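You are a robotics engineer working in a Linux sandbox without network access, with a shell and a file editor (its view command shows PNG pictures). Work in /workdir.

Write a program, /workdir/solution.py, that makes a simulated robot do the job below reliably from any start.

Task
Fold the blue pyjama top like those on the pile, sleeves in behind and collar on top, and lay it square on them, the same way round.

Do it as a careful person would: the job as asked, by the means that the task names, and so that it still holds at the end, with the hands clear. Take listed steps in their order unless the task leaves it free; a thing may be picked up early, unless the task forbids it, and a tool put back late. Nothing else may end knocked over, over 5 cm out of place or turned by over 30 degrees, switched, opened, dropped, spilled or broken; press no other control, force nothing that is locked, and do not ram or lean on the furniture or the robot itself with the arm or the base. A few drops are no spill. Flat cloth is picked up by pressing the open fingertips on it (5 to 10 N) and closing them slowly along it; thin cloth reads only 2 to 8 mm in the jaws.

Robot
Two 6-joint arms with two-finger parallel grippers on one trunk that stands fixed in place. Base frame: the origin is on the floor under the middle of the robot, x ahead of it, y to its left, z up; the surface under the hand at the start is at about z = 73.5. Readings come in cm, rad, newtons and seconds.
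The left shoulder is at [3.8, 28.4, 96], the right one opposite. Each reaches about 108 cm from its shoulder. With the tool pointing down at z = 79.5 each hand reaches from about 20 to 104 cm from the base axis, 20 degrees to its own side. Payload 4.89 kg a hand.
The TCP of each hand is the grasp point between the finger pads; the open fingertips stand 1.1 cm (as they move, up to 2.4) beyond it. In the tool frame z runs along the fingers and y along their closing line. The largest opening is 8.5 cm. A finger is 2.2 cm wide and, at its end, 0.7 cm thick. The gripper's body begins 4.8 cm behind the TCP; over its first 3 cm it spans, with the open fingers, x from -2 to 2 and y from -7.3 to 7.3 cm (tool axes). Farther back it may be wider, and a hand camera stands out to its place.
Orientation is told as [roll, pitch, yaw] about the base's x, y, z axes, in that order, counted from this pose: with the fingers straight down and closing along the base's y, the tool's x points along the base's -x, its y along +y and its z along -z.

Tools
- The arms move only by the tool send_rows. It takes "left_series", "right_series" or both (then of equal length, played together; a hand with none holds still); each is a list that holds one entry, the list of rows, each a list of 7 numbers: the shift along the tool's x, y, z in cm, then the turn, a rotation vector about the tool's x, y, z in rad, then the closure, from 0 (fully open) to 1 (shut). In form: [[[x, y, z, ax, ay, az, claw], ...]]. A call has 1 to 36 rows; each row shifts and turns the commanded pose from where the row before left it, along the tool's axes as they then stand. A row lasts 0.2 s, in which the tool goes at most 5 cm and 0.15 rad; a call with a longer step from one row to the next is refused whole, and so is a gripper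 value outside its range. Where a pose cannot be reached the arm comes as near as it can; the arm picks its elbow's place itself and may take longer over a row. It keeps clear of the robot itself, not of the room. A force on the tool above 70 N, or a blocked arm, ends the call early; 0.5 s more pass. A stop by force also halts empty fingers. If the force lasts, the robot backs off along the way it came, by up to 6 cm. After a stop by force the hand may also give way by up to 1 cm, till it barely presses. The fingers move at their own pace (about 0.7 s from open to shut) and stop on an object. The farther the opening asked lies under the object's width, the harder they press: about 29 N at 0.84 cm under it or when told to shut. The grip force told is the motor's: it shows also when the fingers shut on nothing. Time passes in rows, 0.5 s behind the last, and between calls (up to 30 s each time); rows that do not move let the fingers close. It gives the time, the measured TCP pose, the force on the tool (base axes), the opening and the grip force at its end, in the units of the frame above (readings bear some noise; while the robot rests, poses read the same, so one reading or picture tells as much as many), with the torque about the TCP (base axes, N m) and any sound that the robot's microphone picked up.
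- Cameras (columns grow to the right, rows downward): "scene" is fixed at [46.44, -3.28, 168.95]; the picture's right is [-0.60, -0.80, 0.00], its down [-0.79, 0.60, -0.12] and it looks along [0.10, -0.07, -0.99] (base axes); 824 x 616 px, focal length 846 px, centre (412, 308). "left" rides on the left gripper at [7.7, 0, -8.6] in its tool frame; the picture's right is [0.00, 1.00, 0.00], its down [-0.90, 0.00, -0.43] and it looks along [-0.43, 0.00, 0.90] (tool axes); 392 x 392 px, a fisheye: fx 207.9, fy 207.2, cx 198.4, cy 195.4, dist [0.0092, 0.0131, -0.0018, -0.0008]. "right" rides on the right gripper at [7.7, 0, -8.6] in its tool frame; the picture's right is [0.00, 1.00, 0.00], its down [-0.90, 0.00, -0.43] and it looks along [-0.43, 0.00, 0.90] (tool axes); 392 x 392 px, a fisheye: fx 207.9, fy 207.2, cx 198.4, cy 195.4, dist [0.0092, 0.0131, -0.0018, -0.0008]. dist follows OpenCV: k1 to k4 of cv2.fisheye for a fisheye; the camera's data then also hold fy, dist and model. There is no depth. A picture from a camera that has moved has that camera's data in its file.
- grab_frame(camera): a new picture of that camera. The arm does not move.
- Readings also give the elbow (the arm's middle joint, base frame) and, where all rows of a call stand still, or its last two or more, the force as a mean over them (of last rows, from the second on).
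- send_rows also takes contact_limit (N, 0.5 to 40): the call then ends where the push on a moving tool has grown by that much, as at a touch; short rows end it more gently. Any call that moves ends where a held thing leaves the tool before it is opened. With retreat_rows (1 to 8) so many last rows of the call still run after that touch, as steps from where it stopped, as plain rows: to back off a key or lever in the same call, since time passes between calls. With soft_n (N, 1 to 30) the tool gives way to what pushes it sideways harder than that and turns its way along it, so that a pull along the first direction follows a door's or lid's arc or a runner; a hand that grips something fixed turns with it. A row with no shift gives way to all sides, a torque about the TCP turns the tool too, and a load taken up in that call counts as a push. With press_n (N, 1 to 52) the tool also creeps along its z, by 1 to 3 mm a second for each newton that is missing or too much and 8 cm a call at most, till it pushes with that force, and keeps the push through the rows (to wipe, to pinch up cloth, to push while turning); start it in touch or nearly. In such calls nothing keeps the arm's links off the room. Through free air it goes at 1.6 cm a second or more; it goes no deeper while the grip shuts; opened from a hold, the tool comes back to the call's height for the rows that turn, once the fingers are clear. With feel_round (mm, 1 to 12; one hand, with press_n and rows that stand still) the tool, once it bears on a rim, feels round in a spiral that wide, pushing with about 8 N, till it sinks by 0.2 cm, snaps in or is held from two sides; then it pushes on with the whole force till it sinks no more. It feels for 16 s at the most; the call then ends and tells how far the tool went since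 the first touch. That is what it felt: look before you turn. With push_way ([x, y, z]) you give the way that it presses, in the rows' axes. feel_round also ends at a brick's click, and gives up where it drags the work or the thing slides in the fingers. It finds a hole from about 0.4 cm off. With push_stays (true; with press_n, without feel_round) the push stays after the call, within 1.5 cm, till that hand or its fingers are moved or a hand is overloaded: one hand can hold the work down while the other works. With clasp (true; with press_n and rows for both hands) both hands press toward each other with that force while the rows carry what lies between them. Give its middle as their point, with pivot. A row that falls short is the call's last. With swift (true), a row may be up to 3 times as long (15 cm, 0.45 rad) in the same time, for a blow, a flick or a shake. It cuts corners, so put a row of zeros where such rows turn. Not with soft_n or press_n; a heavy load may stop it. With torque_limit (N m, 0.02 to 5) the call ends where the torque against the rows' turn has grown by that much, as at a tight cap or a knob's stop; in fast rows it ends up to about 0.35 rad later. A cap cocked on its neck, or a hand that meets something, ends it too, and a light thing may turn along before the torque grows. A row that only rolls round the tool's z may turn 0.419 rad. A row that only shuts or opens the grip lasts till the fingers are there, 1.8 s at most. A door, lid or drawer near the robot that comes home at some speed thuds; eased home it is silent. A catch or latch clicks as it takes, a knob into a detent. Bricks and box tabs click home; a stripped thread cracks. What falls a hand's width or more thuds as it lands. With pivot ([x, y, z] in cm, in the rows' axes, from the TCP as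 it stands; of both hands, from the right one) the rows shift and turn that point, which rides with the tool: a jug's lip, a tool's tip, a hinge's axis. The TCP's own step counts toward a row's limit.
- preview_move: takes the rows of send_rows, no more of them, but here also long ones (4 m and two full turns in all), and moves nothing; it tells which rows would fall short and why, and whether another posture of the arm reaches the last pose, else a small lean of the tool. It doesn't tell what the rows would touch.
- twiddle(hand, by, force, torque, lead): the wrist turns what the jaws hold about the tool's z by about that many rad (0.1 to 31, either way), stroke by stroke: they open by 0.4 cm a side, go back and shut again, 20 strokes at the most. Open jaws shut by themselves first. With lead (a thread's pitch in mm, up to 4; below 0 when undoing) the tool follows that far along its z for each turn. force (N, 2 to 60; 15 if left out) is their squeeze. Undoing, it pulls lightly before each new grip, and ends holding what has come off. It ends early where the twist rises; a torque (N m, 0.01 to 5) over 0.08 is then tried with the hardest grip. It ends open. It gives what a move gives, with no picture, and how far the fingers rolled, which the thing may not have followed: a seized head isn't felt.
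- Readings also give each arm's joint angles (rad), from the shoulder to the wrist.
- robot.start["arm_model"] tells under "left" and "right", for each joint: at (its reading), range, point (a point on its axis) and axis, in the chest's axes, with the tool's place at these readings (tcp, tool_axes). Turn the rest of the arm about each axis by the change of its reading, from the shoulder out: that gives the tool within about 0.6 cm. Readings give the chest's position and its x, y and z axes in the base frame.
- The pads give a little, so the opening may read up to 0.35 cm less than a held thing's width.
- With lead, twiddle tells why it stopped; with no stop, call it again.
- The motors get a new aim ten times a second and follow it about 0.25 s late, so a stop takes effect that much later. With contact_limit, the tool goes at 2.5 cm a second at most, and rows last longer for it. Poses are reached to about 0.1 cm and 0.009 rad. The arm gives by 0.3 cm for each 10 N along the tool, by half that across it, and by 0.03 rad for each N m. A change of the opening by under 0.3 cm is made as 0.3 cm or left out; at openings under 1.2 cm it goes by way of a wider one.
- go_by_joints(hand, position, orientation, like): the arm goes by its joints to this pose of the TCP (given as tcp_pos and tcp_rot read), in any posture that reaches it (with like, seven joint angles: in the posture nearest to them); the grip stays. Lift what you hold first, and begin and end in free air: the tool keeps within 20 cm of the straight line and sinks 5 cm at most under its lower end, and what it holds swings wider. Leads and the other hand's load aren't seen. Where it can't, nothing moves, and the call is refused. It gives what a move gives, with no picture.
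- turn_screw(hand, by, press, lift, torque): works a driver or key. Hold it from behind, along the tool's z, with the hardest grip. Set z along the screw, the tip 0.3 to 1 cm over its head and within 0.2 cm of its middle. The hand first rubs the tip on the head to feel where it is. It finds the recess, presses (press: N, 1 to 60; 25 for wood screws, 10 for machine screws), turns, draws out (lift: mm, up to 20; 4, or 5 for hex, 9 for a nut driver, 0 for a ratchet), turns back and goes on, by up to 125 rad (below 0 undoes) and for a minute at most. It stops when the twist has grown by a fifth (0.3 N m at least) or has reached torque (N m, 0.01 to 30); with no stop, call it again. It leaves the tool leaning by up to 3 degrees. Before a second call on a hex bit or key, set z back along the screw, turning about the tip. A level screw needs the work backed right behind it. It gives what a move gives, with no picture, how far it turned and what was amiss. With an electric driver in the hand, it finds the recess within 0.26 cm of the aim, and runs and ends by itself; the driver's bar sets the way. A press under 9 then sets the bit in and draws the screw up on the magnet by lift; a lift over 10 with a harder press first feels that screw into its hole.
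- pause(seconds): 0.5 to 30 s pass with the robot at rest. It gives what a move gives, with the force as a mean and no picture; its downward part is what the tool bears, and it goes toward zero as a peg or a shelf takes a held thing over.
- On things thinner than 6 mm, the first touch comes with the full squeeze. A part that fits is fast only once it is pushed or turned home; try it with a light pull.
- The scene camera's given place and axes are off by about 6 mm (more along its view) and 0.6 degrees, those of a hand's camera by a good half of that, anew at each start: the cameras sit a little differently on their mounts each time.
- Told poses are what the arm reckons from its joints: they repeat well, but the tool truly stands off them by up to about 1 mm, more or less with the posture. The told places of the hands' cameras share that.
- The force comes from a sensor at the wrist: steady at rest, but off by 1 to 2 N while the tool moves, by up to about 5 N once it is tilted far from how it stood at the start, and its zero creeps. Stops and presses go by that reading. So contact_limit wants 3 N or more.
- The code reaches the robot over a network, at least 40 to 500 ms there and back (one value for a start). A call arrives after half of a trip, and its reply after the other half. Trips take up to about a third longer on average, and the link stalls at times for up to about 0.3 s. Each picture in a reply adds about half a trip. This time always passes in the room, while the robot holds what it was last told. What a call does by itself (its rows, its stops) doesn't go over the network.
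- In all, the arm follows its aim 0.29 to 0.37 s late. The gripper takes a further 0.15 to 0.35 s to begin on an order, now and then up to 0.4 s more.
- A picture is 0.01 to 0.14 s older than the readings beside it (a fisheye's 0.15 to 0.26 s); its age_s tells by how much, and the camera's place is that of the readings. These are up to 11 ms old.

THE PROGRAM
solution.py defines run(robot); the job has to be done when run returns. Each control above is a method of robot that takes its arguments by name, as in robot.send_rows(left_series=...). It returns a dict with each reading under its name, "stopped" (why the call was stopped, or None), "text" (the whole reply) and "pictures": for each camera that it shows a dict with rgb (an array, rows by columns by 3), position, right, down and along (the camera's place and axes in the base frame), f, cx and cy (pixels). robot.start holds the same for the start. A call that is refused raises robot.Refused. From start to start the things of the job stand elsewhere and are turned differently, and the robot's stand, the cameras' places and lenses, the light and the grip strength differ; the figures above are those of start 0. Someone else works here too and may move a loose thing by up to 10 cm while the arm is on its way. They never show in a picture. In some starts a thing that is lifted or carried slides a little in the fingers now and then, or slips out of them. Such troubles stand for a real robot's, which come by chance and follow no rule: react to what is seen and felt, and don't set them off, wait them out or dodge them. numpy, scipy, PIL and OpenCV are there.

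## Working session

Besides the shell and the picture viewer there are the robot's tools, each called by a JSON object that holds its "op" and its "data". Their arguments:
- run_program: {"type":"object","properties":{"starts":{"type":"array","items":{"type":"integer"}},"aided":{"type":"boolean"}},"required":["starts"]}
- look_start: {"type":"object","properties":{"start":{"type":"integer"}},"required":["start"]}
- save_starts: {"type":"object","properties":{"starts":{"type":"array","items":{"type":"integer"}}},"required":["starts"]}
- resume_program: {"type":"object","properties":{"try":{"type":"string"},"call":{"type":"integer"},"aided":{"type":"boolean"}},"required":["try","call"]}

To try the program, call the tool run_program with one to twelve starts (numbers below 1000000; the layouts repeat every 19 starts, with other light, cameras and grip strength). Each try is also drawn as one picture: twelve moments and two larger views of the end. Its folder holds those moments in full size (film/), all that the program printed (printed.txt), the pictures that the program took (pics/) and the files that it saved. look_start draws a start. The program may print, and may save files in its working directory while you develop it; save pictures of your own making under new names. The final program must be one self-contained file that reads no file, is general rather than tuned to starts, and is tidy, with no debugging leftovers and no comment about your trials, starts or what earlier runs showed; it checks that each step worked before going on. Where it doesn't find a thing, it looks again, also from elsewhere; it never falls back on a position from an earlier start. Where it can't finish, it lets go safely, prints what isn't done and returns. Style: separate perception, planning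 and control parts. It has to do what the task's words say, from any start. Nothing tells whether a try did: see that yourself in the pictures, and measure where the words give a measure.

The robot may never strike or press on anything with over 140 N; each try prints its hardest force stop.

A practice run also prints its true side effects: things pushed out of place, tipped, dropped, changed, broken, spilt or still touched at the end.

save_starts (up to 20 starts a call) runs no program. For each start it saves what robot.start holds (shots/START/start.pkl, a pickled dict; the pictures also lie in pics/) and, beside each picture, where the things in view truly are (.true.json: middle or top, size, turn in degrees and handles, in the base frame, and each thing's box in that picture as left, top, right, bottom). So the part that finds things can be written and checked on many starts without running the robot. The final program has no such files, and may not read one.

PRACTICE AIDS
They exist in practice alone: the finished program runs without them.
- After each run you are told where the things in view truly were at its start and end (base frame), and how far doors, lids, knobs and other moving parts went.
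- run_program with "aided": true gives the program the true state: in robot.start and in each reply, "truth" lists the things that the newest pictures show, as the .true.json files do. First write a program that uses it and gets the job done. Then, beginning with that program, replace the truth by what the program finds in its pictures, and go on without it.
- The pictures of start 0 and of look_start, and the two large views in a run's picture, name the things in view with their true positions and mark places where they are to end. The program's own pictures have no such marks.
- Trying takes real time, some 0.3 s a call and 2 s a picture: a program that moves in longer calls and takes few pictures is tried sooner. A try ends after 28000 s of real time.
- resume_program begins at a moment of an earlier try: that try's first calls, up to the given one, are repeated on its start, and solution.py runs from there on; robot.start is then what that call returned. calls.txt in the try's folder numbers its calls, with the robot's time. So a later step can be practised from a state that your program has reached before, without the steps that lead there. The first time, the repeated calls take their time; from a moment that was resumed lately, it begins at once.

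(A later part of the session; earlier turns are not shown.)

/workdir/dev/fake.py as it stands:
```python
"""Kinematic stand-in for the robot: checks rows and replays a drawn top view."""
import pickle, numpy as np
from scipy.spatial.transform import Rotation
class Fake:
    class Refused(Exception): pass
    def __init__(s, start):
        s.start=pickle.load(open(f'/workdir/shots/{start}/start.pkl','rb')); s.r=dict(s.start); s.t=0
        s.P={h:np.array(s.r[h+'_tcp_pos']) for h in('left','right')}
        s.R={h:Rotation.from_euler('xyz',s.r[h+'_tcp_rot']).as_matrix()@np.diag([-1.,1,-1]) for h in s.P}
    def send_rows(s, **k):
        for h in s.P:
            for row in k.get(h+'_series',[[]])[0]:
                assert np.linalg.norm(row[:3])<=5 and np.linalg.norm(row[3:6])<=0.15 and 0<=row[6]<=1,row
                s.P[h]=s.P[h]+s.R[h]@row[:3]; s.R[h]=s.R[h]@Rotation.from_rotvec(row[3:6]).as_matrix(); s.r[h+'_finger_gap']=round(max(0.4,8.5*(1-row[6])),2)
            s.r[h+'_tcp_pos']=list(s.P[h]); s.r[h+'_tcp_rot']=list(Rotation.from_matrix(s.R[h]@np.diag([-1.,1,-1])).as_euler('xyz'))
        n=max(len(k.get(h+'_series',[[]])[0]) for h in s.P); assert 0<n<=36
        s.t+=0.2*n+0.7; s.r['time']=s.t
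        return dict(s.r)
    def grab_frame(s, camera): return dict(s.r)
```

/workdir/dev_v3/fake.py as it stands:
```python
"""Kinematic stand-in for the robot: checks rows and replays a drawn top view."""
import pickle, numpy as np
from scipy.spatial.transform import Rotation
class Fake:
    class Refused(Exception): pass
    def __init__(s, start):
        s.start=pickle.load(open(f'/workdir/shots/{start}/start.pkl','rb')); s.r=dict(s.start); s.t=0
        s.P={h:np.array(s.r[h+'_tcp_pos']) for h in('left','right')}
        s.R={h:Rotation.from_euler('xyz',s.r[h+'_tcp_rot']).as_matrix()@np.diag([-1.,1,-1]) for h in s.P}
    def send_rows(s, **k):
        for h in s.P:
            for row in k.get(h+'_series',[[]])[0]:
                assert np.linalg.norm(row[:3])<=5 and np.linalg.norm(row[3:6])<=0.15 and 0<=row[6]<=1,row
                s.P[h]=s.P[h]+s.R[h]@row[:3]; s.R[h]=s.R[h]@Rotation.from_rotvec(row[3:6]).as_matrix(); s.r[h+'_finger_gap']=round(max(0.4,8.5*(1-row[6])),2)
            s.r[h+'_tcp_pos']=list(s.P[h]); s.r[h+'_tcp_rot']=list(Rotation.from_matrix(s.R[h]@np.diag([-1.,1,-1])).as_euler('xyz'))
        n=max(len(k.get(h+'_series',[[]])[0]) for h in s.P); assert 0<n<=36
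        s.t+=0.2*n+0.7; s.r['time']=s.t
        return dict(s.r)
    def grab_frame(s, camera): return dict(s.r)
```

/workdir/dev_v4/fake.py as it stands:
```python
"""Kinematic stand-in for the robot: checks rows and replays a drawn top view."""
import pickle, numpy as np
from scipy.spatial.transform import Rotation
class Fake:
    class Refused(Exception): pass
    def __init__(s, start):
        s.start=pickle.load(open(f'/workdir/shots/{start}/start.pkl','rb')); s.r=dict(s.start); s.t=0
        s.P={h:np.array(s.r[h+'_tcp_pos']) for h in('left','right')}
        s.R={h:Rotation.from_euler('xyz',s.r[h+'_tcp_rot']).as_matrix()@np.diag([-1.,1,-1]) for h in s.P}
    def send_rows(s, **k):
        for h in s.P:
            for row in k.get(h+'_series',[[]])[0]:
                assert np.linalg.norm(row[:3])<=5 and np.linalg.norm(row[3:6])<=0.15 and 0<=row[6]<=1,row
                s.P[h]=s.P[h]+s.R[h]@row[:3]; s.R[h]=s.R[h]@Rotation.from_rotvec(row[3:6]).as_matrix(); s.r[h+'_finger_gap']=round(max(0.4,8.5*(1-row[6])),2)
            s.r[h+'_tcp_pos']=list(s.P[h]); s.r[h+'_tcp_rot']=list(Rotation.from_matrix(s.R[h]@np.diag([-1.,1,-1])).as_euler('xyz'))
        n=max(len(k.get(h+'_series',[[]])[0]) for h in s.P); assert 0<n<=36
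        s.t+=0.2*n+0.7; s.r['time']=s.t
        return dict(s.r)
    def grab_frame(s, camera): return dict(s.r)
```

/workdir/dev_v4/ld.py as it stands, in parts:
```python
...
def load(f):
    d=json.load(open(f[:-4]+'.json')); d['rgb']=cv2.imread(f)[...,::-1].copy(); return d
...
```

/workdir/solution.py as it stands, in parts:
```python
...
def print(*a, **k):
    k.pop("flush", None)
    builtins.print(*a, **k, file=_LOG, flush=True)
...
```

```bash
cd /workdir/dev; cat a_geom.py b_see.py
```

```text
"""Folds a pyjama top like those on its pile and lays it on them.

Lengths are in cm and angles in rad, in the robot's base frame.
"""
import itertools

import cv2
import numpy as np
from scipy import ndimage, optimize
from scipy.spatial import ConvexHull
from scipy.spatial.transform import Rotation

HANDS = ("left", "right")
TABLE_Z = 73.5
TIP = 2.4                   # how far the shut fingertips stand beyond the TCP
JAW = 8.5                   # largest opening
TOUCH_Z = TABLE_Z + TIP     # height of the TCP with the shut fingertips on the table
UPRIGHT = np.zeros(2)       # no lean of the wrist

# Half the outline of the top as it lies flat: (from the hem toward the collar, from the middle line).
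PATTERN = np.array([(0, 15.3), (25, 15.8), (25, 19.8), (32.3, 23.6), (37.5, 15.8), (41, 7), (42.7, 5.2), (41.9, 0)])
PATTERN = np.vstack([PATTERN, PATTERN[-2::-1] * [1, -1]])
TOP_LENGTH, BODY_WIDTH = PATTERN[:, 0].max(), 2 * PATTERN[0, 1]


class Trouble(Exception):
    """A step did not work out."""


class Missed(Trouble):
    """The cloth was not taken up, so the step can be tried again."""


class Spoilt(Trouble):
    """The cloth slipped or came to lie badly, so it has to be spread anew."""


class OutOfReach(Spoilt):
    """The cloth lies where the arms cannot do the next step."""


class Hidden(Spoilt):
    """The loose top is nowhere to be seen on the table."""


# --------------------------------------------------------------------------- geometry

def unit(v):
    return np.asarray(v, float) / max(np.linalg.norm(v), 1e-9)


def perp(v):
    return np.array([-v[1], v[0]])


def heading(v):
    return float(np.arctan2(v[1], v[0]))


def direction(angle):
    return np.array([np.cos(angle), np.sin(angle)])


def wrap(angle):
    return (angle + np.pi) % (2 * np.pi) - np.pi


def distance(a, b):
    return float(np.linalg.norm(np.asarray(a, float) - b))


def excess(value):
    return np.maximum(value, 0.0)


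def rim(polygon, pieces=6):
    """Points along the sides of a polygon."""
    share = np.arange(pieces)[:, None, None] / pieces
    return (polygon * (1 - share) + np.roll(polygon, 1, axis=0) * share).reshape(-1, 2)


def pose(xy, z, yaw=0.0, lean=UPRIGHT, gap=0.0):
    """A hand's pose: place, yaw, the way and angle that its wrist leans, and its opening."""
    return np.array([xy[0], xy[1], z, yaw, lean[0], lean[1], gap], float)


PARKED = {"left": pose((38.0, 40.0), TABLE_Z + 40, gap=JAW), "right": pose((38.0, -40.0), TABLE_Z + 40, gap=JAW)}


def changed(p, xy=None, z=None, yaw=None, lean=None, gap=None):
    q = np.array(p, float)
    for where, value in ((slice(0, 2), xy), (2, z), (3, yaw), (slice(4, 6), lean), (6, gap)):
        if value is not None:
            q[where] = value
    return q


def tool_axes(poses):
    """The tool's axes as matrix columns, for one pose or for rows of poses."""
    p = np.asarray(poses, float)
    zero = np.zeros_like(p[..., 0])
    lean = Rotation.from_rotvec(np.stack([-p[..., 5], p[..., 4], zero], -1))
    spin = Rotation.from_rotvec(np.stack([zero, zero, p[..., 3]], -1))
    return (lean * spin).as_matrix() * [-1.0, 1.0, -1.0]


def densify(paths, step=4.8, turn=0.14):
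    """Cuts the hands' equally long lists of poses into short steps, without the first poses."""
    rows = {hand: [] for hand in paths}
    for i in range(1, len(next(iter(paths.values())))):
        count = 1
        for path in paths.values():
            d = path[i] - path[i - 1]
            swing = np.hypot(d[3], np.hypot(d[4], d[5])) * 1.04
            count = max(count, int(np.ceil(np.linalg.norm(d[:3]) / step)), int(np.ceil(swing / turn)))
        for hand, path in paths.items():
            rows[hand] += [path[i - 1] + (path[i] - path[i - 1]) * (k + 1) / count for k in range(count)]
    return {hand: np.array(r) for hand, r in rows.items()}


def hull(points):
    return points[ConvexHull(points).vertices]


class Frame:
    """Axes on the table: `up` runs from a garment's hem to its collar, `across` to the left of that."""

    def __init__(self, origin, up):
        self.origin, self.up = np.array(origin[:2], float), unit(up)
        self.across = perp(self.up)

    def at(self, along, across=0.0):
        return self.origin + np.multiply.outer(along, self.up) + np.multiply.outer(across, self.across)

    def of(self, xy):
        return (np.asarray(xy)[..., :2] - self.origin) @ np.array([self.up, self.across]).T

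    def rectangle(self, length, width):
        return self.at(np.array([0, 0, length, length]), np.array([-1, 1, 1, -1]) * width / 2)

    def turned(self, angle, about):
        """The frame turned about the point that lies `about` cm up from its origin."""
        up = direction(heading(self.up) + angle)
        return Frame(self.at(about) - about * up, up)


class Block:
    """An upright obstacle on a convex ground plan."""

    def __init__(self, polygon, top):
        self.sides, self.top = ConvexHull(polygon).equations, top

    def beside(self, xy):
        return (xy @ self.sides[:, :2].T + self.sides[:, 2]).max(-1)

    def gap(self, points):
        out, over = self.beside(points[..., :2]), points[..., 2] - self.top
        return np.hypot(excess(out), excess(over)) - excess(-np.maximum(out, over))


class Camera:
    """One picture with its pinhole or fisheye model; `mount` corrects its place, its aim and its focal length."""

    def __init__(self, data, mount=None):
        self.data = data
        self.rgb = np.asarray(data["rgb"])
        self.pos = np.array(data["position"], float)
        self.axes = np.array([data["right"], data["down"], data["along"]], float).T
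        self.focal = np.array([data["f"], data.get("fy", data["f"])], float)
        if mount is not None:
            self.pos = self.pos + self.axes @ mount[:3]
            self.axes = self.axes @ Rotation.from_rotvec(mount[3:6]).as_matrix()
            self.focal *= 1 + mount[6]
        self.centre = np.array([data["cx"], data["cy"]], float) - 0.5
        self.dist = np.array(data["dist"], float) if data.get("model") == "fisheye" else None

    def _bend(self, angle):
        a2, k = np.minimum(angle, 1.5) ** 2, self.dist
        return 1 + a2 * (k[0] + a2 * (k[1] + a2 * (k[2] + a2 * k[3])))

    def project(self, points):
        q = (np.asarray(points, float) - self.pos) @ self.axes
        if self.dist is None:
            return q[..., :2] / np.maximum(q[..., 2:], 1e-3) * self.focal + self.centre
        radius = np.maximum(np.hypot(q[..., 0], q[..., 1]), 1e-9)
        angle = np.arctan2(radius, q[..., 2])
        return q[..., :2] * (angle * self._bend(angle) / radius)[..., None] * self.focal + self.centre

    def on_plane(self, pixels, z):
        m = (np.asarray(pixels, float) - self.centre) / self.focal
        if self.dist is None:
            ray = np.concatenate([m, np.ones_like(m[..., :1])], -1)
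        else:
            bent = angle = np.maximum(np.linalg.norm(m, axis=-1), 1e-9)
            for _ in range(8):
                angle = bent / self._bend(angle)
            ray = np.concatenate([m * (np.sin(angle) / bent)[..., None], np.cos(angle)[..., None]], -1)
        ray = ray @ self.axes.T
        return self.pos + ray * ((z - self.pos[2]) / ray[..., 2])[..., None]


class ArmModel:
    """Where an arm's links lie for given poses of its hand, with the elbow up."""

    RADII = np.array([6.5, 7.5, 4.8, 4.3, 4.3, 4.3, 2.4, 1.4, 2.6])
    FINGERS = 7

    def __init__(self, start, hand):
        model = start["arm_model"][hand]
        origin = np.array(start["chest position"], float)
        joints, axes = np.array(model["point"], float) + origin, np.array(model["axis"], float)
        side = axes[1]
        self.base = joints[0]
        self.upper, self.fore = (np.linalg.norm(v - (v @ side) * side)
                                 for v in (joints[3] - joints[0], joints[4] - joints[3]))
        self.offsets = [(joints[i] - joints[0]) @ side for i in (1, 3, 5)]
        self.link = abs((joints[6] - joints[5]) @ axes[5])
        self.tool = abs((np.array(model["tcp"]) + origin - joints[5]) @ axes[6])

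    def links(self, poses):
        """Returns the room left in the joints (cm, below 0 if none) and both ends of each link."""
        poses = np.atleast_2d(poses)
        tcp, axes = poses[:, :3], tool_axes(poses)
        x, y, z = axes[..., 0], axes[..., 1], axes[..., 2]
        wrist = tcp - self.tool * z
        v = wrist - self.base
        azimuth = np.arctan2(v[:, 1], v[:, 0]) - np.arcsin(np.clip(self.offsets[2] / np.hypot(v[:, 0], v[:, 1]), -1, 1))
        out = np.stack([np.cos(azimuth), np.sin(azimuth), 0 * azimuth], -1)
        side = np.stack([-out[:, 1], out[:, 0], out[:, 2]], -1)
        fifth = np.cross(z, side)
        fifth /= np.linalg.norm(fifth, axis=1, keepdims=True)
        knuckle = wrist - self.link * fifth
        ahead, above = ((knuckle - self.base) * out).sum(1), knuckle[:, 2] - self.base[2]
        span = np.hypot(ahead, above)
        rise = np.arctan2(above, ahead) + np.arccos(
            np.clip((span ** 2 + self.upper ** 2 - self.fore ** 2) / (2 * span * self.upper), -1, 1))
        elbow = self.base + self.upper * (np.cos(rise)[:, None] * out + np.sin(rise)[:, None] * [0, 0, 1.0])
        spin = np.arctan2((np.cross(x, fifth) * -z).sum(1), -(x * fifth).sum(1))
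        spin = poses[:, 3] - azimuth + wrap(spin - poses[:, 3] + azimuth)
        room = np.min([self.upper + self.fore - 1.2 - span, ahead - 14, np.hypot(v[:, 0], v[:, 1]) - 28.5,
                       25 * (2.85 - np.abs(spin)), 30 * (0.9 - np.abs((z * side).sum(1)))], axis=0)
        inward = side * np.sign(self.offsets[2])
        fore_end = knuckle + side * (self.offsets[1] - self.offsets[2])
        inner, outer = elbow + side * self.offsets[0], elbow + side * self.offsets[1]
        body, tips = (2.3 + poses[:, 6:] / 4) * y, excess(poses[:, 6:] / 2 - 0.3) * y
        ends = [(self.base + side * self.offsets[0], inner), (inner + 2 * inward, outer), (outer, fore_end),
                (fore_end - 2 * inward, knuckle), (knuckle - 2.5 * fifth, wrist), (wrist - 2.5 * z, tcp - 9 * z),
                (tcp - 6 * z - body, tcp - 6 * z + body), (tcp + z - tips - 0.01 * x, tcp + z + tips),
                (tcp - 10 * z, tcp - 8.8 * z + 8 * x)]
        return room, np.stack([e[0] for e in ends], 1), np.stack([e[1] for e in ends], 1)


def link_gap(one, two):
    """The least distance between two arms' links, for each pair of poses."""
    points = one[1][:, :, None] + (one[2] - one[1])[:, :, None] * np.linspace(0, 1, 9)[:, None]
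    along = (two[2] - two[1])[:, None, None]
    v = points[:, :, :, None] - two[1][:, None, None]
    share = np.clip((v * along).sum(-1) / (along * along).sum(-1), 0, 1)
    gaps = np.linalg.norm(v - share[..., None] * along, axis=-1).min(2)
    return (gaps - ArmModel.RADII[:, None] - ArmModel.RADII).min((1, 2))



# --------------------------------------------------------------------------- perception

CELL = 0.2
GRID_ORIGIN = np.array([6.0, -124.0])
GRID_SHAPE = (570, 880)
GRID = np.moveaxis(np.indices(GRID_SHAPE), 0, -1) * CELL + GRID_ORIGIN


def to_cells(xy):
    return (np.asarray(xy, float)[..., :2] - GRID_ORIGIN) / CELL


def to_xy(cells):
    return np.asarray(cells, float) * CELL + GRID_ORIGIN


def area(mask):
    return float(mask.sum()) * CELL ** 2


def grown(mask, by):
    size = 2 * int(round(abs(by) / CELL)) + 1
    operation = cv2.dilate if by > 0 else cv2.erode
    return operation(mask.astype(np.uint8), cv2.getStructuringElement(cv2.MORPH_ELLIPSE, (size, size))) > 0


def opened(mask, radius):
    return grown(grown(mask, -radius), radius)


def filled(polygon):
    mask = np.zeros(GRID_SHAPE, np.uint8)
    cv2.fillPoly(mask, [np.round(to_cells(polygon)[:, ::-1] * 16).astype(np.int32)], 1, shift=4)
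    return mask > 0


def blobs(mask, least):
    """The connected parts of at least `least` square cm, the largest first."""
    count, labels, stats, _ = cv2.connectedComponentsWithStats(mask.astype(np.uint8))
    order = 1 + np.argsort(-stats[1:count, cv2.CC_STAT_AREA])
    return [labels == i for i in order if stats[i, cv2.CC_STAT_AREA] * CELL ** 2 >= least]


def bounding_box(points):
    return cv2.boxPoints(cv2.minAreaRect(points.astype(np.float32))).astype(float)


def extents(points, stations, axis):
    """How far the points reach on the other axis, at each station along this one."""
    slices = [points[np.abs(points[:, axis] - station) < 0.3, 1 - axis] for station in stations]
    return np.array([(s.min(), s.max()) if len(s) else (0.0, 0.0) for s in slices])


class TopView:
    """A picture redrawn as seen from straight above, true to scale at the height z."""

    def __init__(self, camera, z, jaws_open=True):
        self.camera, self.z = camera, z
        uv = camera.project(np.dstack([GRID, np.full(GRID_SHAPE, z)])).astype(np.float32)
        u, v = uv[..., 0], uv[..., 1]
        height, width = camera.rgb.shape[:2]
        off_u, off_v = np.moveaxis((uv - camera.centre) / camera.focal, -1, 0)
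        clear_of_fingers = (off_v < 0.13) | (jaws_open & (np.abs(off_u) < 0.28) & (off_v < 0.55))
        self.seen = (u > 1) & (v > 1) & (u < width - 2) & (v < height - 2)
        self.seen &= (np.hypot(off_u, off_v) < 1.03) & clear_of_fingers
        self.image = cv2.remap(camera.rgb, u, v, cv2.INTER_CUBIC).astype(np.float32)
        r, g, b = np.moveaxis(cv2.GaussianBlur(self.image, (0, 0), 0.8), -1, 0)
        self.light = (r + g + b) / 3
        self.blue = self.seen & (b - r > 0.15 * (b + r) + 4) & (b - g > 0.08 * (b + g))
        self.cloth = ndimage.binary_fill_holes(opened(self.blue, 0.2))

    def shapes(self, within=True):
        return [Shape(mask, self) for mask in blobs(self.cloth & within, 90)]

    def surface(self):
        """The bare table round the cloth in view, and whatever is paler than that."""
        logs = np.log(cv2.GaussianBlur(self.image, (0, 0), 2.5) + 4)
        tint = logs - logs.mean(-1, keepdims=True)
        around = grown(self.cloth, 9) & ~grown(self.cloth, 3) & self.seen
        if not around.any():
            return around, around
        tint -= np.median(tint[around], axis=0)
        slope = np.sqrt(sum((d ** 2).sum(-1) for d in np.gradient(logs, CELL, axis=(0, 1))))
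        even = opened(self.seen & (slope < 0.07) & (np.linalg.norm(tint, axis=-1) < 0.11), 1.0)
        bare = max(blobs(even, 100) or [even], key=lambda part: (part & around).sum())
        bright = self.light > 0.6 * np.median(self.light[around])
        return bare, opened(self.seen & bright & (tint[..., 2] - tint[..., 0] > 0.1) & ~grown(self.cloth, 2), 0.6)


class Shape:
    """The outline of a piece of cloth, and the print that shows on it."""

    def __init__(self, mask, view):
        self.mask, self.area, self.z = mask, area(mask), view.z
        self.points = GRID[mask]
        self.centre = self.points.mean(0)
        contours = cv2.findContours(mask.astype(np.uint8), cv2.RETR_EXTERNAL, cv2.CHAIN_APPROX_NONE)[0]
        self.outline = to_xy(max(contours, key=len)[:, 0, ::-1])
        self.whole = not (grown(mask, 0.6) & ~view.seen).any()
        printed = grown(mask, -0.6) & ~view.blue & (view.light > 1.15 * np.median(view.light[mask]))
        self.marks = [GRID[part] for part in blobs(printed, 0.6)]

    def mark_places(self):
        return np.array([mark.mean(0) for mark in self.marks])

    def print_area(self):
        return sum(len(mark) for mark in self.marks) * CELL ** 2

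    def covers(self, xy):
        cells = np.moveaxis(to_cells(xy), -1, 0)
        return ndimage.map_coordinates(self.mask.astype(np.uint8), cells, order=0) > 0

    def farthest(self, way):
        return self.outline[np.argmax(self.outline @ way)]

    def edge(self, start, way):
        """The last point of the cloth on the line from `start` along `way`."""
        line = start + np.arange(0, 45, CELL / 2)[:, None] * way
        inside = np.flatnonzero(self.covers(line))
        if not len(inside):
            raise Spoilt("the cloth does not lie where its edge should be")
        return line[inside[-1]]

    def sleeve_tip(self, frame, side):
        """The outermost point on that side of the upper half, in the frame's own measures."""
        local = frame.of(self.outline)
        upper = local[local[:, 0] > 0.55 * local[:, 0].max()]
        return upper[np.argmax(upper @ [0.3, side])]

    def corners(self):
        """The outward corners, each with the ways along its two sides."""
        line = ndimage.gaussian_filter1d(self.outline, 1.5, axis=0, mode="wrap")
        if cv2.contourArea(line.astype(np.float32), True) < 0:
            line = line[::-1]
        back, on = line - np.roll(line, 9, axis=0), np.roll(line, -9, axis=0) - line
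        turn = wrap(np.arctan2(on[:, 1], on[:, 0]) - np.arctan2(back[:, 1], back[:, 0]))
        peaks = np.flatnonzero((turn > 0.6) & (turn == ndimage.maximum_filter1d(turn, 13, mode="wrap")))
        return [(line[i], unit(line[(i + 22) % len(line)] - line[i]), unit(line[i - 22] - line[i])) for i in peaks]


class Garment:
    """A top's axes and measures, flat or folded. The origin is the middle of its lower edge."""

    def __init__(self, shape, up, straight):
        """`straight` tells how far up from the lower edge its two sides run parallel."""
        self.shape, self.frame = shape, Frame(shape.centre, up)
        stations = np.arange(2.5, straight, 1.0)
        for _ in range(3):
            self.frame = Frame(self.frame.at(np.percentile(self.frame.of(shape.points)[:, 0], 1.0)), self.frame.up)
            slope, offset = np.polyfit(stations, self.sides(stations).mean(1), 1)
            self.frame = Frame(self.frame.at(0.0, offset), self.frame.up + slope * self.frame.across)
        self.width = float(np.median(np.ptp(self.sides(stations), axis=1)))
        columns = extents(self.frame.of(shape.points), np.linspace(-0.33, 0.33, 9) * self.width, 1)
        self.frame = Frame(self.frame.at(np.median(columns[:, 0])), self.frame.up)
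        self.length = float(self.frame.of(shape.points)[:, 0].max())

    def sides(self, stations):
        """Where its right and its left edge lie at each station."""
        return extents(self.frame.of(self.shape.points), stations, 0)

    def flatness(self):
        """How much of the flat pattern it shares, from 0 to 1."""
        pattern = filled(self.frame.at(PATTERN[:, 0] + self.length - TOP_LENGTH, PATTERN[:, 1]))
        return area(pattern & self.shape.mask) / area(pattern | self.shape.mask)

    def face_up(self):
        return len(self.shape.marks) >= (4 if self.length > 0.85 * TOP_LENGTH else 6)

    def sleeves_out(self):
        return all(side * self.shape.sleeve_tip(self.frame, side)[1] > PATTERN[:, 1].max() - 2.0 for side in (1, -1))


class Table:
    """The edges of the table and the ground plans of the things on it."""

    def __init__(self, cameras):
        bare = np.any([TopView(camera, TABLE_Z).surface()[0] for camera in cameras], axis=0)
        if area(bare) < 2500:
            raise Missed("the table was not found")
        self.near, self.far = self._limits(bare, 0, 90)
        self.right, self.left = self._limits(bare, 1, 65)
        views = [view for view in (TopView(camera, TABLE_Z + 2.5) for camera in cameras) if view.cloth.any()]
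        remoteness = [np.where(view.seen, np.linalg.norm(GRID - view.camera.pos[:2], axis=-1), 1e3) for view in views]
        pale = np.choose(np.argmin(remoteness, axis=0), [view.surface()[1] for view in views])
        self.things = [self._ground_plan(part) for part in blobs(pale & self.top(-2.0) & ~bare, 60)]

    @staticmethod
    def _limits(bare, axis, percent):
        lines = [np.flatnonzero(line) for line in (bare.T if axis == 0 else bare)]
        ends = np.array([(line[0], line[-1]) for line in lines if len(line) > 100]) * CELL + GRID_ORIGIN[axis]
        return float(np.percentile(ends[:, 0], 35)) - 1.0, float(np.percentile(ends[:, 1], percent)) + 1.0

    def _ground_plan(self, part):
        """The rectangle round a thing, along those of its sides that lie well inside the table."""
        down, right = np.gradient(ndimage.gaussian_filter(ndimage.binary_fill_holes(part).astype(float), 5))
        frame = Frame((0, 0), direction(np.angle(((down + 1j * right)[self.top(-6.0)] ** 4).sum()) / 4))
        low, high = np.percentile(frame.of(GRID[part]), (0.1, 99.9), axis=0) + [[-0.5], [0.5]]
        return Frame(frame.at(low[0], (low[1] + high[1]) / 2), frame.up).rectangle(*(high - low))

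    def top(self, margin):
        low, high = np.array([self.near, self.right]) - margin, np.array([self.far, self.left]) + margin
        return ((GRID > low) & (GRID < high)).all(-1)


class Pile:
    """The pile of folded tops: its size, and its axes with the origin in the middle and `up` toward the collars."""

    ROUNDING = 0.75     # the rounded, shaded rim that does not show from above

    def __init__(self, shape, top):
        self.top, self.shape = top, shape
        outline = Garment(shape, collar_way(shape), 16.0)
        self.length, self.width = outline.length + 2 * self.ROUNDING, outline.width + 2 * self.ROUNDING
        self.centre = outline.frame.at(outline.length / 2 + 0.3)
        self.frame = Frame(self.centre, outline.frame.up)
        self.plan = Frame(self.frame.at(-self.length / 2), self.frame.up).rectangle(self.length, self.width)
        self.block = Block(self.plan, top - 1.5)

    def hidden(self, view):
        """The part of a top view that the pile takes up."""
        top = view.camera.on_plane(view.camera.project(np.column_stack([self.plan, np.full(4, self.top)])), view.z)
        return grown(filled(hull(np.vstack([self.plan, top[:, :2]]))), 1.2)

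    def overhang(self, shape):
        """How far the shape reaches out over any of the pile's edges."""
        return float(self.block.beside(shape.outline).max())


class Packet(Garment):
    """The folded top, with the places of its print by which it can be found again on the pile."""

    def __init__(self, shape, up):
        super().__init__(shape, up, 16.0)
        self.marks = self.frame.of(shape.mark_places()) if shape.marks else np.zeros((0, 2))

    def faults(self, pile):
        """What keeps it from being a neat match of those on the pile."""
        if len(self.marks) < 5 or self.shape.print_area() < 0.8 * pile.shape.print_area():
            return ["its front is not all on top"]
        along, across = self.frame.of(self.shape.outline).T
        checks = {"it is not as long as the others": abs(self.length - pile.length - 0.9) > 2.2,
                  "it is not as wide as the others": abs(self.width - pile.width) > 2.1,
                  "something sticks out": max(np.abs(across).max() - self.width / 2, -along.min()) > 1.5,
                  "its collar is not in the middle": abs(self.marks[1:, 1].mean()) > 2.0}
        return [fault for fault, found in checks.items() if found]

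    def found_in(self, shape, near):
        """Its frame now, from the whole print in that shape whose moon lies nearest to `near`, or None."""
        places = shape.mark_places()
        moons = [place for place, mark in zip(places, shape.marks) if len(mark) > 0.6 * len(self.shape.marks[0])]
        stars = self.marks[1:] - self.marks[0]
        for moon in sorted(moons, key=lambda place: distance(place, near)):
            gaps = [np.linalg.norm(Frame(moon, direction(angle)).at(*stars.T)[:, None] - places, axis=-1)
                    for angle in np.arange(72) * np.pi / 36]
            best = min(gaps, key=lambda gap: np.minimum(gap.min(1), 2.5).sum())
            matched = best.min(1) < 1.8
            if matched.sum() >= 4:
                own = np.vstack([self.marks[0], self.marks[1:][matched]])
                seen = np.vstack([moon, places[best.argmin(1)][matched]])
                turn = np.angle(np.vdot((own - own.mean(0)) @ (1, 1j), (seen - seen.mean(0)) @ (1, 1j)))
                return Frame(Frame(seen.mean(0), direction(turn)).at(*-own.mean(0)), direction(turn))
        return None

    def miss(self, frame, goal):
        """How far, at the most, its edges lie from where they should."""
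        here, there = (goal.of(axes.rectangle(self.length, self.width)) for axes in (frame, goal))
        return float(np.abs(here - there).max())


def collar_way(shape):
    """The side of a folded top on which the stars leave the moon open."""
    moon = np.array(cv2.minEnclosingCircle(shape.marks[0].astype(np.float32))[0])
    box = bounding_box(shape.outline)
    sides = [unit(side) for side in box - np.roll(box, 1, axis=0)]
    return max(sides, key=lambda side: side @ (moon - shape.mark_places()[1:].mean(0)))


def squareness(shape):
    return shape.area / cv2.contourArea(bounding_box(shape.outline).astype(np.float32))


def looks_folded(shape):
    return shape.whole and len(shape.marks) >= 4 and squareness(shape) > 0.8 and 250 < shape.area < 650


def triangulate(cameras, shapes, z):
    """From views of one print out of several sides and heights: the camera's errors and the print's height."""
    first = shapes[0].mark_places()
    pixels = []
    for camera, shape in zip(cameras, shapes):
        places = shape.mark_places()
        places = places[np.linalg.norm(first[:, None] - places, axis=-1).argmin(1)]
        pixels.append(camera.project(np.column_stack([places, np.full(len(places), z)])))
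    likely = np.array([0.25, 0.25, 0.25, 0.006, 0.006, 0.006, 0.02])

    def misfit(guess):
        places = np.array([Camera(c.data, guess[:7] * likely).on_plane(p, guess[7])[:, :2] for c, p in zip(cameras, pixels)])
        return np.r_[(places - np.median(places, axis=0)).ravel() / 0.05, guess[:7]]

    best = optimize.least_squares(misfit, np.r_[np.zeros(7), z], loss="soft_l1").x
    return best[:7] * likely, float(best[7])


def loose_corners(shape):
    """Places beside the corners of crumpled cloth where both fingertips bear on it.

    Each is given as (corner, spot, closing way, worth). Cuffs and hem corners lie far out and carry no print.
    """
    bulk = opened(shape.mask, 4.5)
    out = ndimage.distance_transform_edt(~bulk) * CELL if bulk.any() else np.full(GRID_SHAPE, 5.0)
    found = []
    for corner, on, back in shape.corners():
        options = []
        for way, inward in ((on, perp(on)), (back, -perp(back))):
            spot = corner + 3.1 * way + 1.3 * inward
            fingers = spot + np.outer([-1.6, 1.6], way)
            free = np.minimum(out[tuple(np.round(to_cells(fingers)).astype(int).T)], 5.0)
            printed = any(np.linalg.norm(mark - spot, axis=1).min() < 4.0 for mark in shape.marks)
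            options.append((corner, spot, way, float(np.where(shape.covers(fingers), free, -3.0).mean()) - 8.0 * printed))
        found.append(max(options, key=lambda option: option[3]))
    return found


def outermost_pairs(shape, last_held):
    """Pairs of loose corners, those that lie far apart and far out first, but not the pair last held."""
    def worth(pair):
        again = all(any(distance(corner[0], place) < 8.0 for corner in pair) for place in last_held)
        return distance(pair[0][0], pair[1][0]) + pair[0][3] + pair[1][3] - 40.0 * (again and len(last_held) == 2)

    pairs = itertools.combinations(loose_corners(shape), 2)
    return sorted((pair for pair in pairs if distance(pair[0][1], pair[1][1]) > 12.0), key=worth, reverse=True)


def find_hem(shape, expected=None):
    """The frame at the straight, square end of the body and its two corners (left first), or None."""
    best, found = 0.86, None
    for angle in np.arange(36) * np.pi / 18:
        up = direction(angle)
        left, right = (shape.farthest(side * perp(up) - up) for side in (1, -1))
        width = distance(left, right)
        if not BODY_WIDTH - 5 < width < BODY_WIDTH + 3:
            continue
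        frame = Frame((left + right) / 2, -perp(left - right))
        along, across = frame.of(shape.points).T
        inside = ((along > 0) & (along < 12) & (np.abs(across) < width / 2)).sum() * CELL ** 2
        outside = (along < 12).sum() * CELL ** 2 - inside
        score = inside / (12 * width + outside)
        if expected is not None and frame.up @ expected > 0.85:
            score += 0.08
        if score > best:
            best, found = score, (frame, left, right)
    return found


def followed(frame, before, now, side):
    """The frame, moved as the top's edge on that side has moved from one outline to the next."""
    stations, (old, new) = np.arange(6.0, 22.0), (frame.of(shape.points) for shape in (before, now))
    shifts = (extents(new, stations, 0) - extents(old, stations, 0))[:, (side + 1) // 2]
    slope, offset = np.polyfit(stations, shifts, 1)
    return Frame(frame.at(new[:, 0].max() - old[:, 0].max(), offset), frame.up + slope * frame.across)


def has_moved(shape, view, spot):
    """Whether a fresh view shows other cloth round `spot` than the shape had there."""
    ring = spot + 4.5 * np.array([direction(a) for a in np.arange(12) * np.pi / 6])
    window = filled(ring) & view.seen
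    return area(window & opened(view.cloth ^ shape.mask, 0.6)) > 0.3 * area(window)
```

```bash
cd /workdir/dev; ./mk.sh a_geom.py devhead.py b_see.py c_plan.py d_ctl.py e_job.py tail.py; timeout 500 python3 smoke.py 2>&1 | tail -20; grep -v "^  mv" /tmp/sm_start70/log.txt | cut -c1-200 | tail -50; python3 -m pyflakes /workdir/solution.py 2>&1 | head
```

```text
built
Traceback (most recent call last):
  File "/workdir/dev/smoke.py", line 13, in <module>
    t=time.time(); G['run'](R); print(time.time()-t,len(seq))
                   ~~~~~~~~^^^
  File "<string>", line 1600, in run
  File "<string>", line 1594, in run
  File "<string>", line 1576, in attempt
  File "<string>", line 1533, in fold
  File "<string>", line 1480, in spread
  File "<string>", line 1431, in find_top
  File "<string>", line 1366, in top
  File "<string>", line 1292, in look
  File "<string>", line 1125, in picture
  File "/workdir/dev/smoke.py", line 11, in grab
    d=seq.pop(0) or prev[0]; prev[0]=d; return dict(pictures={camera:d})
      ~~~~~~~^^^
IndexError: pop from empty list
MOUNT 4 [-0.07  0.06  0.03  0.01 -0.04 -0.18  1.51] 76.87
PILE [ 50.4  -65.21] -4.0 22.8 x 18.9 top 77.7 []
SITE [ 32.6 -20. ] 0.09999999999999999 table [28.6 98.2 32.6] [(array([69.57, -4.03]), array([98.67, 32.61]))]
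VIEW 1 area 267 [51.31 -4.93] []
PLAN twists 1 cost 0.22
VIEW 2 area 976 [ 48.6 -15.1] []
FLAT [ 63.99 -13.99] -3.11 L 30.5 w 31.0 flat 0.582 marks 1 [28.23 23.64] [ 27.52 -19.76]
PLAN twists 1 cost 0.22
Trying again: the top has been moved.
VIEW 3 area 1325 [ 52.54 -16.3 ] []
FLAT [ 31.99 -16.9 ] -0.00 L 42.2 w 31.0 flat 0.928 marks 0 [31.71 23.04] [ 35.08 -16.14]
PLAN twists 1 cost 0.33
VIEW 4 area 1325 [ 52.54 -16.3 ] []
FLAT [ 31.99 -16.9 ] -0.00 L 42.2 w 31.0 flat 0.928 marks 0 [31.71 23.04] [ 35.08 -16.14]
PLAN twists 1 cost 0.33
VIEW 5 area 1078 [ 52.64 -13.22] []
PLAN twists 1 cost 0.11
VIEW 6 area 797 [ 52.05 -17.5 ] []
PLAN twists 1 cost 0.15
Starting over: the loose top is not to be seen.
python3.13: No module named pyflakes
```

```bash
cd /workdir; ls runs/020_start*/ -d; ls runs/020_start22 | head -60; ls runs/020_start22/pics | head -70; cat dev/ld.py
```

```text
runs/020_start22/
runs/020_start27/
runs/020_start28/
runs/020_start29/
runs/020_start30/
runs/020_start31/
runs/020_start33/
runs/020_start34/
runs/020_start35/
runs/020_start36/
runs/020_start37/
runs/020_start38/
calib.pkl
calls.txt
cam_1.pkl
cam_10.pkl
cam_2.pkl
cam_3.pkl
cam_4.pkl
cam_5.pkl
cam_6.pkl
cam_7.pkl
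cam_8.pkl
cam_9.pkl
film
film.png
log.txt
o_1.png
o_10.png
o_2.png
o_3.png
o_4.png
o_5.png
o_6.png
o_7.png
o_8.png
o_9.png
o_end.png
pics
printed.txt
solution.py
000_left.json
000_left.png
000_right.json
000_right.png
000_scene.json
000_scene.png
002_left.json
002_left.png
003_right.json
003_right.png
006_right.json
006_right.png
008_right.json
008_right.png
011_right.json
011_right.png
013_right.json
013_right.png
016_right.json
016_right.png
018_right.json
018_right.png
021_right.json
021_right.png
023_right.json
023_right.png
026_right.json
026_right.png
047_right.json
047_right.png
050_right.json
050_right.png
060_right.json
060_right.png
062_right.json
062_right.png
073_right.json
073_right.png
075_right.json
075_right.png
086_right.json
086_right.png
089_right.json
089_right.png
098_right.json
098_right.png
101_right.json
101_right.png
110_right.json
110_right.png
113_right.json
113_right.png
122_right.json
122_right.png
125_right.json
125_right.png
135_right.json
135_right.png
137_right.json
137_right.png
140_right.json
140_right.png
150_right.json
150_right.png
import json,glob,cv2,numpy as np
def load(f):
    d=json.load(open(f[:-4]+'.json')); d['rgb']=cv2.imread(f)[...,::-1].copy(); return d
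def survey(s):
    d=glob.glob(f'/workdir/runs/01[23]_start{s}')[0]
    fs=[f for f in sorted(glob.glob(d+'/pics/*.png')) if not f.split('/')[-1].startswith('000')]
    return dict(zip(['L','R','S','H','P0','P1','P2','H2'],map(load,fs)))
```

```bash
cd /workdir/dev; cat > smoke.py <<'EOF'
import os,sys,pickle,time,glob
sys.path.insert(0,'/workdir/dev')
from ld import *
from fake import Fake
RUN,S=sys.argv[1],int(sys.argv[2])
os.makedirs('/tmp/sm_start70',exist_ok=True); os.chdir('/tmp/sm_start70'); open('log.txt','w')
G={}; exec(open('/workdir/solution.py').read(),G)
seq=[load(f) for f in sorted(glob.glob(f'/workdir/runs/{RUN}_start{S}/pics/*.png')) if not f.split('/')[-1].startswith('000')]
if 'SPLIT' in G and RUN<'021': G['SPLIT']=lambda job,paths:paths
R=Fake(S%19); prev=[None]
def grab(camera):
    if seq: prev[0]=seq.pop(0)
    return dict(pictures={camera:prev[0]})
R.grab_frame=grab
if len(sys.argv)>3: exec(sys.argv[3],G)
t=time.time(); G['run'](R); print(time.time()-t,len(seq))
EOF
timeout 550 python3 smoke.py 020 22 "NUDGE_FROM=0.1" 2>&1 | tail -20; grep -v "^  mv" /tmp/sm_start70/log.txt | cut -c1-220 | tail -60
```

```text
12.080186367034912 0
MOUNT 4 [-0.07  0.12 -0.03 -0.11 -0.37  0.1   0.54] 77.10
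PILE [ 50.71 -60.88] 1.2 22.5 x 18.5 top 77.9 []
SITE [ 28.6 -14. ] 0.0 table [28.6 97.8 22.8] [(array([ 69.51, -13.95]), array([97.8, 22.3]))]
VIEW 1 area 254 [ 51.46 -14.57] []
PLAN twists 1 cost 0.49
VIEW 2 area 869 [ 54.1 -27. ] []
FLAT [ 39.8  -26.69] 0.03 L 27.9 w 30.6 flat 0.508 marks 2 [25.6  20.78] [ 24.71 -25.01]
PLAN twists 1 cost 1.11
VIEW 3 area 1339 [ 49.02 -27.09] []
FLAT [ 28.49 -27.24] -0.01 L 42.0 w 31.4 flat 0.938 marks 0 [30.51 22.52] [ 35.07 -17.84]
PLAN twists 1 cost 0.03
VIEW 4 area 1332 [ 48.34 -16.78] []
FLAT [ 28.   -16.32] -0.04 L 41.1 w 31.0 flat 0.929 marks 0 [30.9  22.99] [ 33.01 -19.16]
PLAN twists 1 cost 0.32
VIEW 5 area 1338 [ 48.66 -26.86] []
FLAT [ 28.2  -26.92] -0.02 L 41.3 w 31.0 flat 0.934 marks 0 [30.39 23.46] [ 33.73 -18.49]
PLAN twists 1 cost 0.03
VIEW 6 area 1350 [ 48.7  -16.59] []
FLAT [ 28.   -16.64] -0.01 L 41.4 w 30.9 flat 0.938 marks 0 [30.66 23.42] [ 26.93 -22.  ]
PLAN twists 1 cost 0.37
VIEW 7 area 1054 [ 48.43 -12.63] []
SIDE -1 [-9.01 -9.13 -9.26 -9.19 -8.91 -8.84 -8.77 -8.69 -8.81 -8.75]
PLAN twists 1 cost 0.13
VIEW 8 area 744 [ 47.72 -17.32] []
SIDE 1 [8.86 9.06 9.26 9.26 9.26 9.26 9.06 8.87 8.87 8.86]
STRIP [ 27.28 -16.62] -0.04 L 42.2 w 18.1
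PLAN twists 1 cost 0.62
VIEW 9 area 415 [ 41.75 -17.24] []
PACKET [ 52.78 -17.44] 3.13 L 23.4 w 18.4 marks [10.44 -0.21] []
PILE [ 50.78 -60.95] -0.7 22.4 x 18.5 top 77.9 []
TOW cost 6.58 n 88 [ -0.01   0.46   1.71   5.75  15.92  40.07  83.74 104.61] lever 36.6 trim -0.9
PLAN twists 1 cost 0.36
VIEW 10 area 423 [ 50.4  -60.56] []
STACK union [-11.54  -9.36] [11.68 10.41] ('miss 0.3', array([ 0.1 , -0.19]), 'turn -0.7') over 1.2
NUDGE [(1.1, array([1.6, 7.2]), array([-0.12,  0.01])), (1.2, array([ 1.6, -7.2]), array([-0.11, -0.01])), (1.1, array([17.92,  7.2 ]), array([-0.17,  0.28])), (1.3, array([17.92, -7.2 ]), array([0.19, 0.03]))]
```

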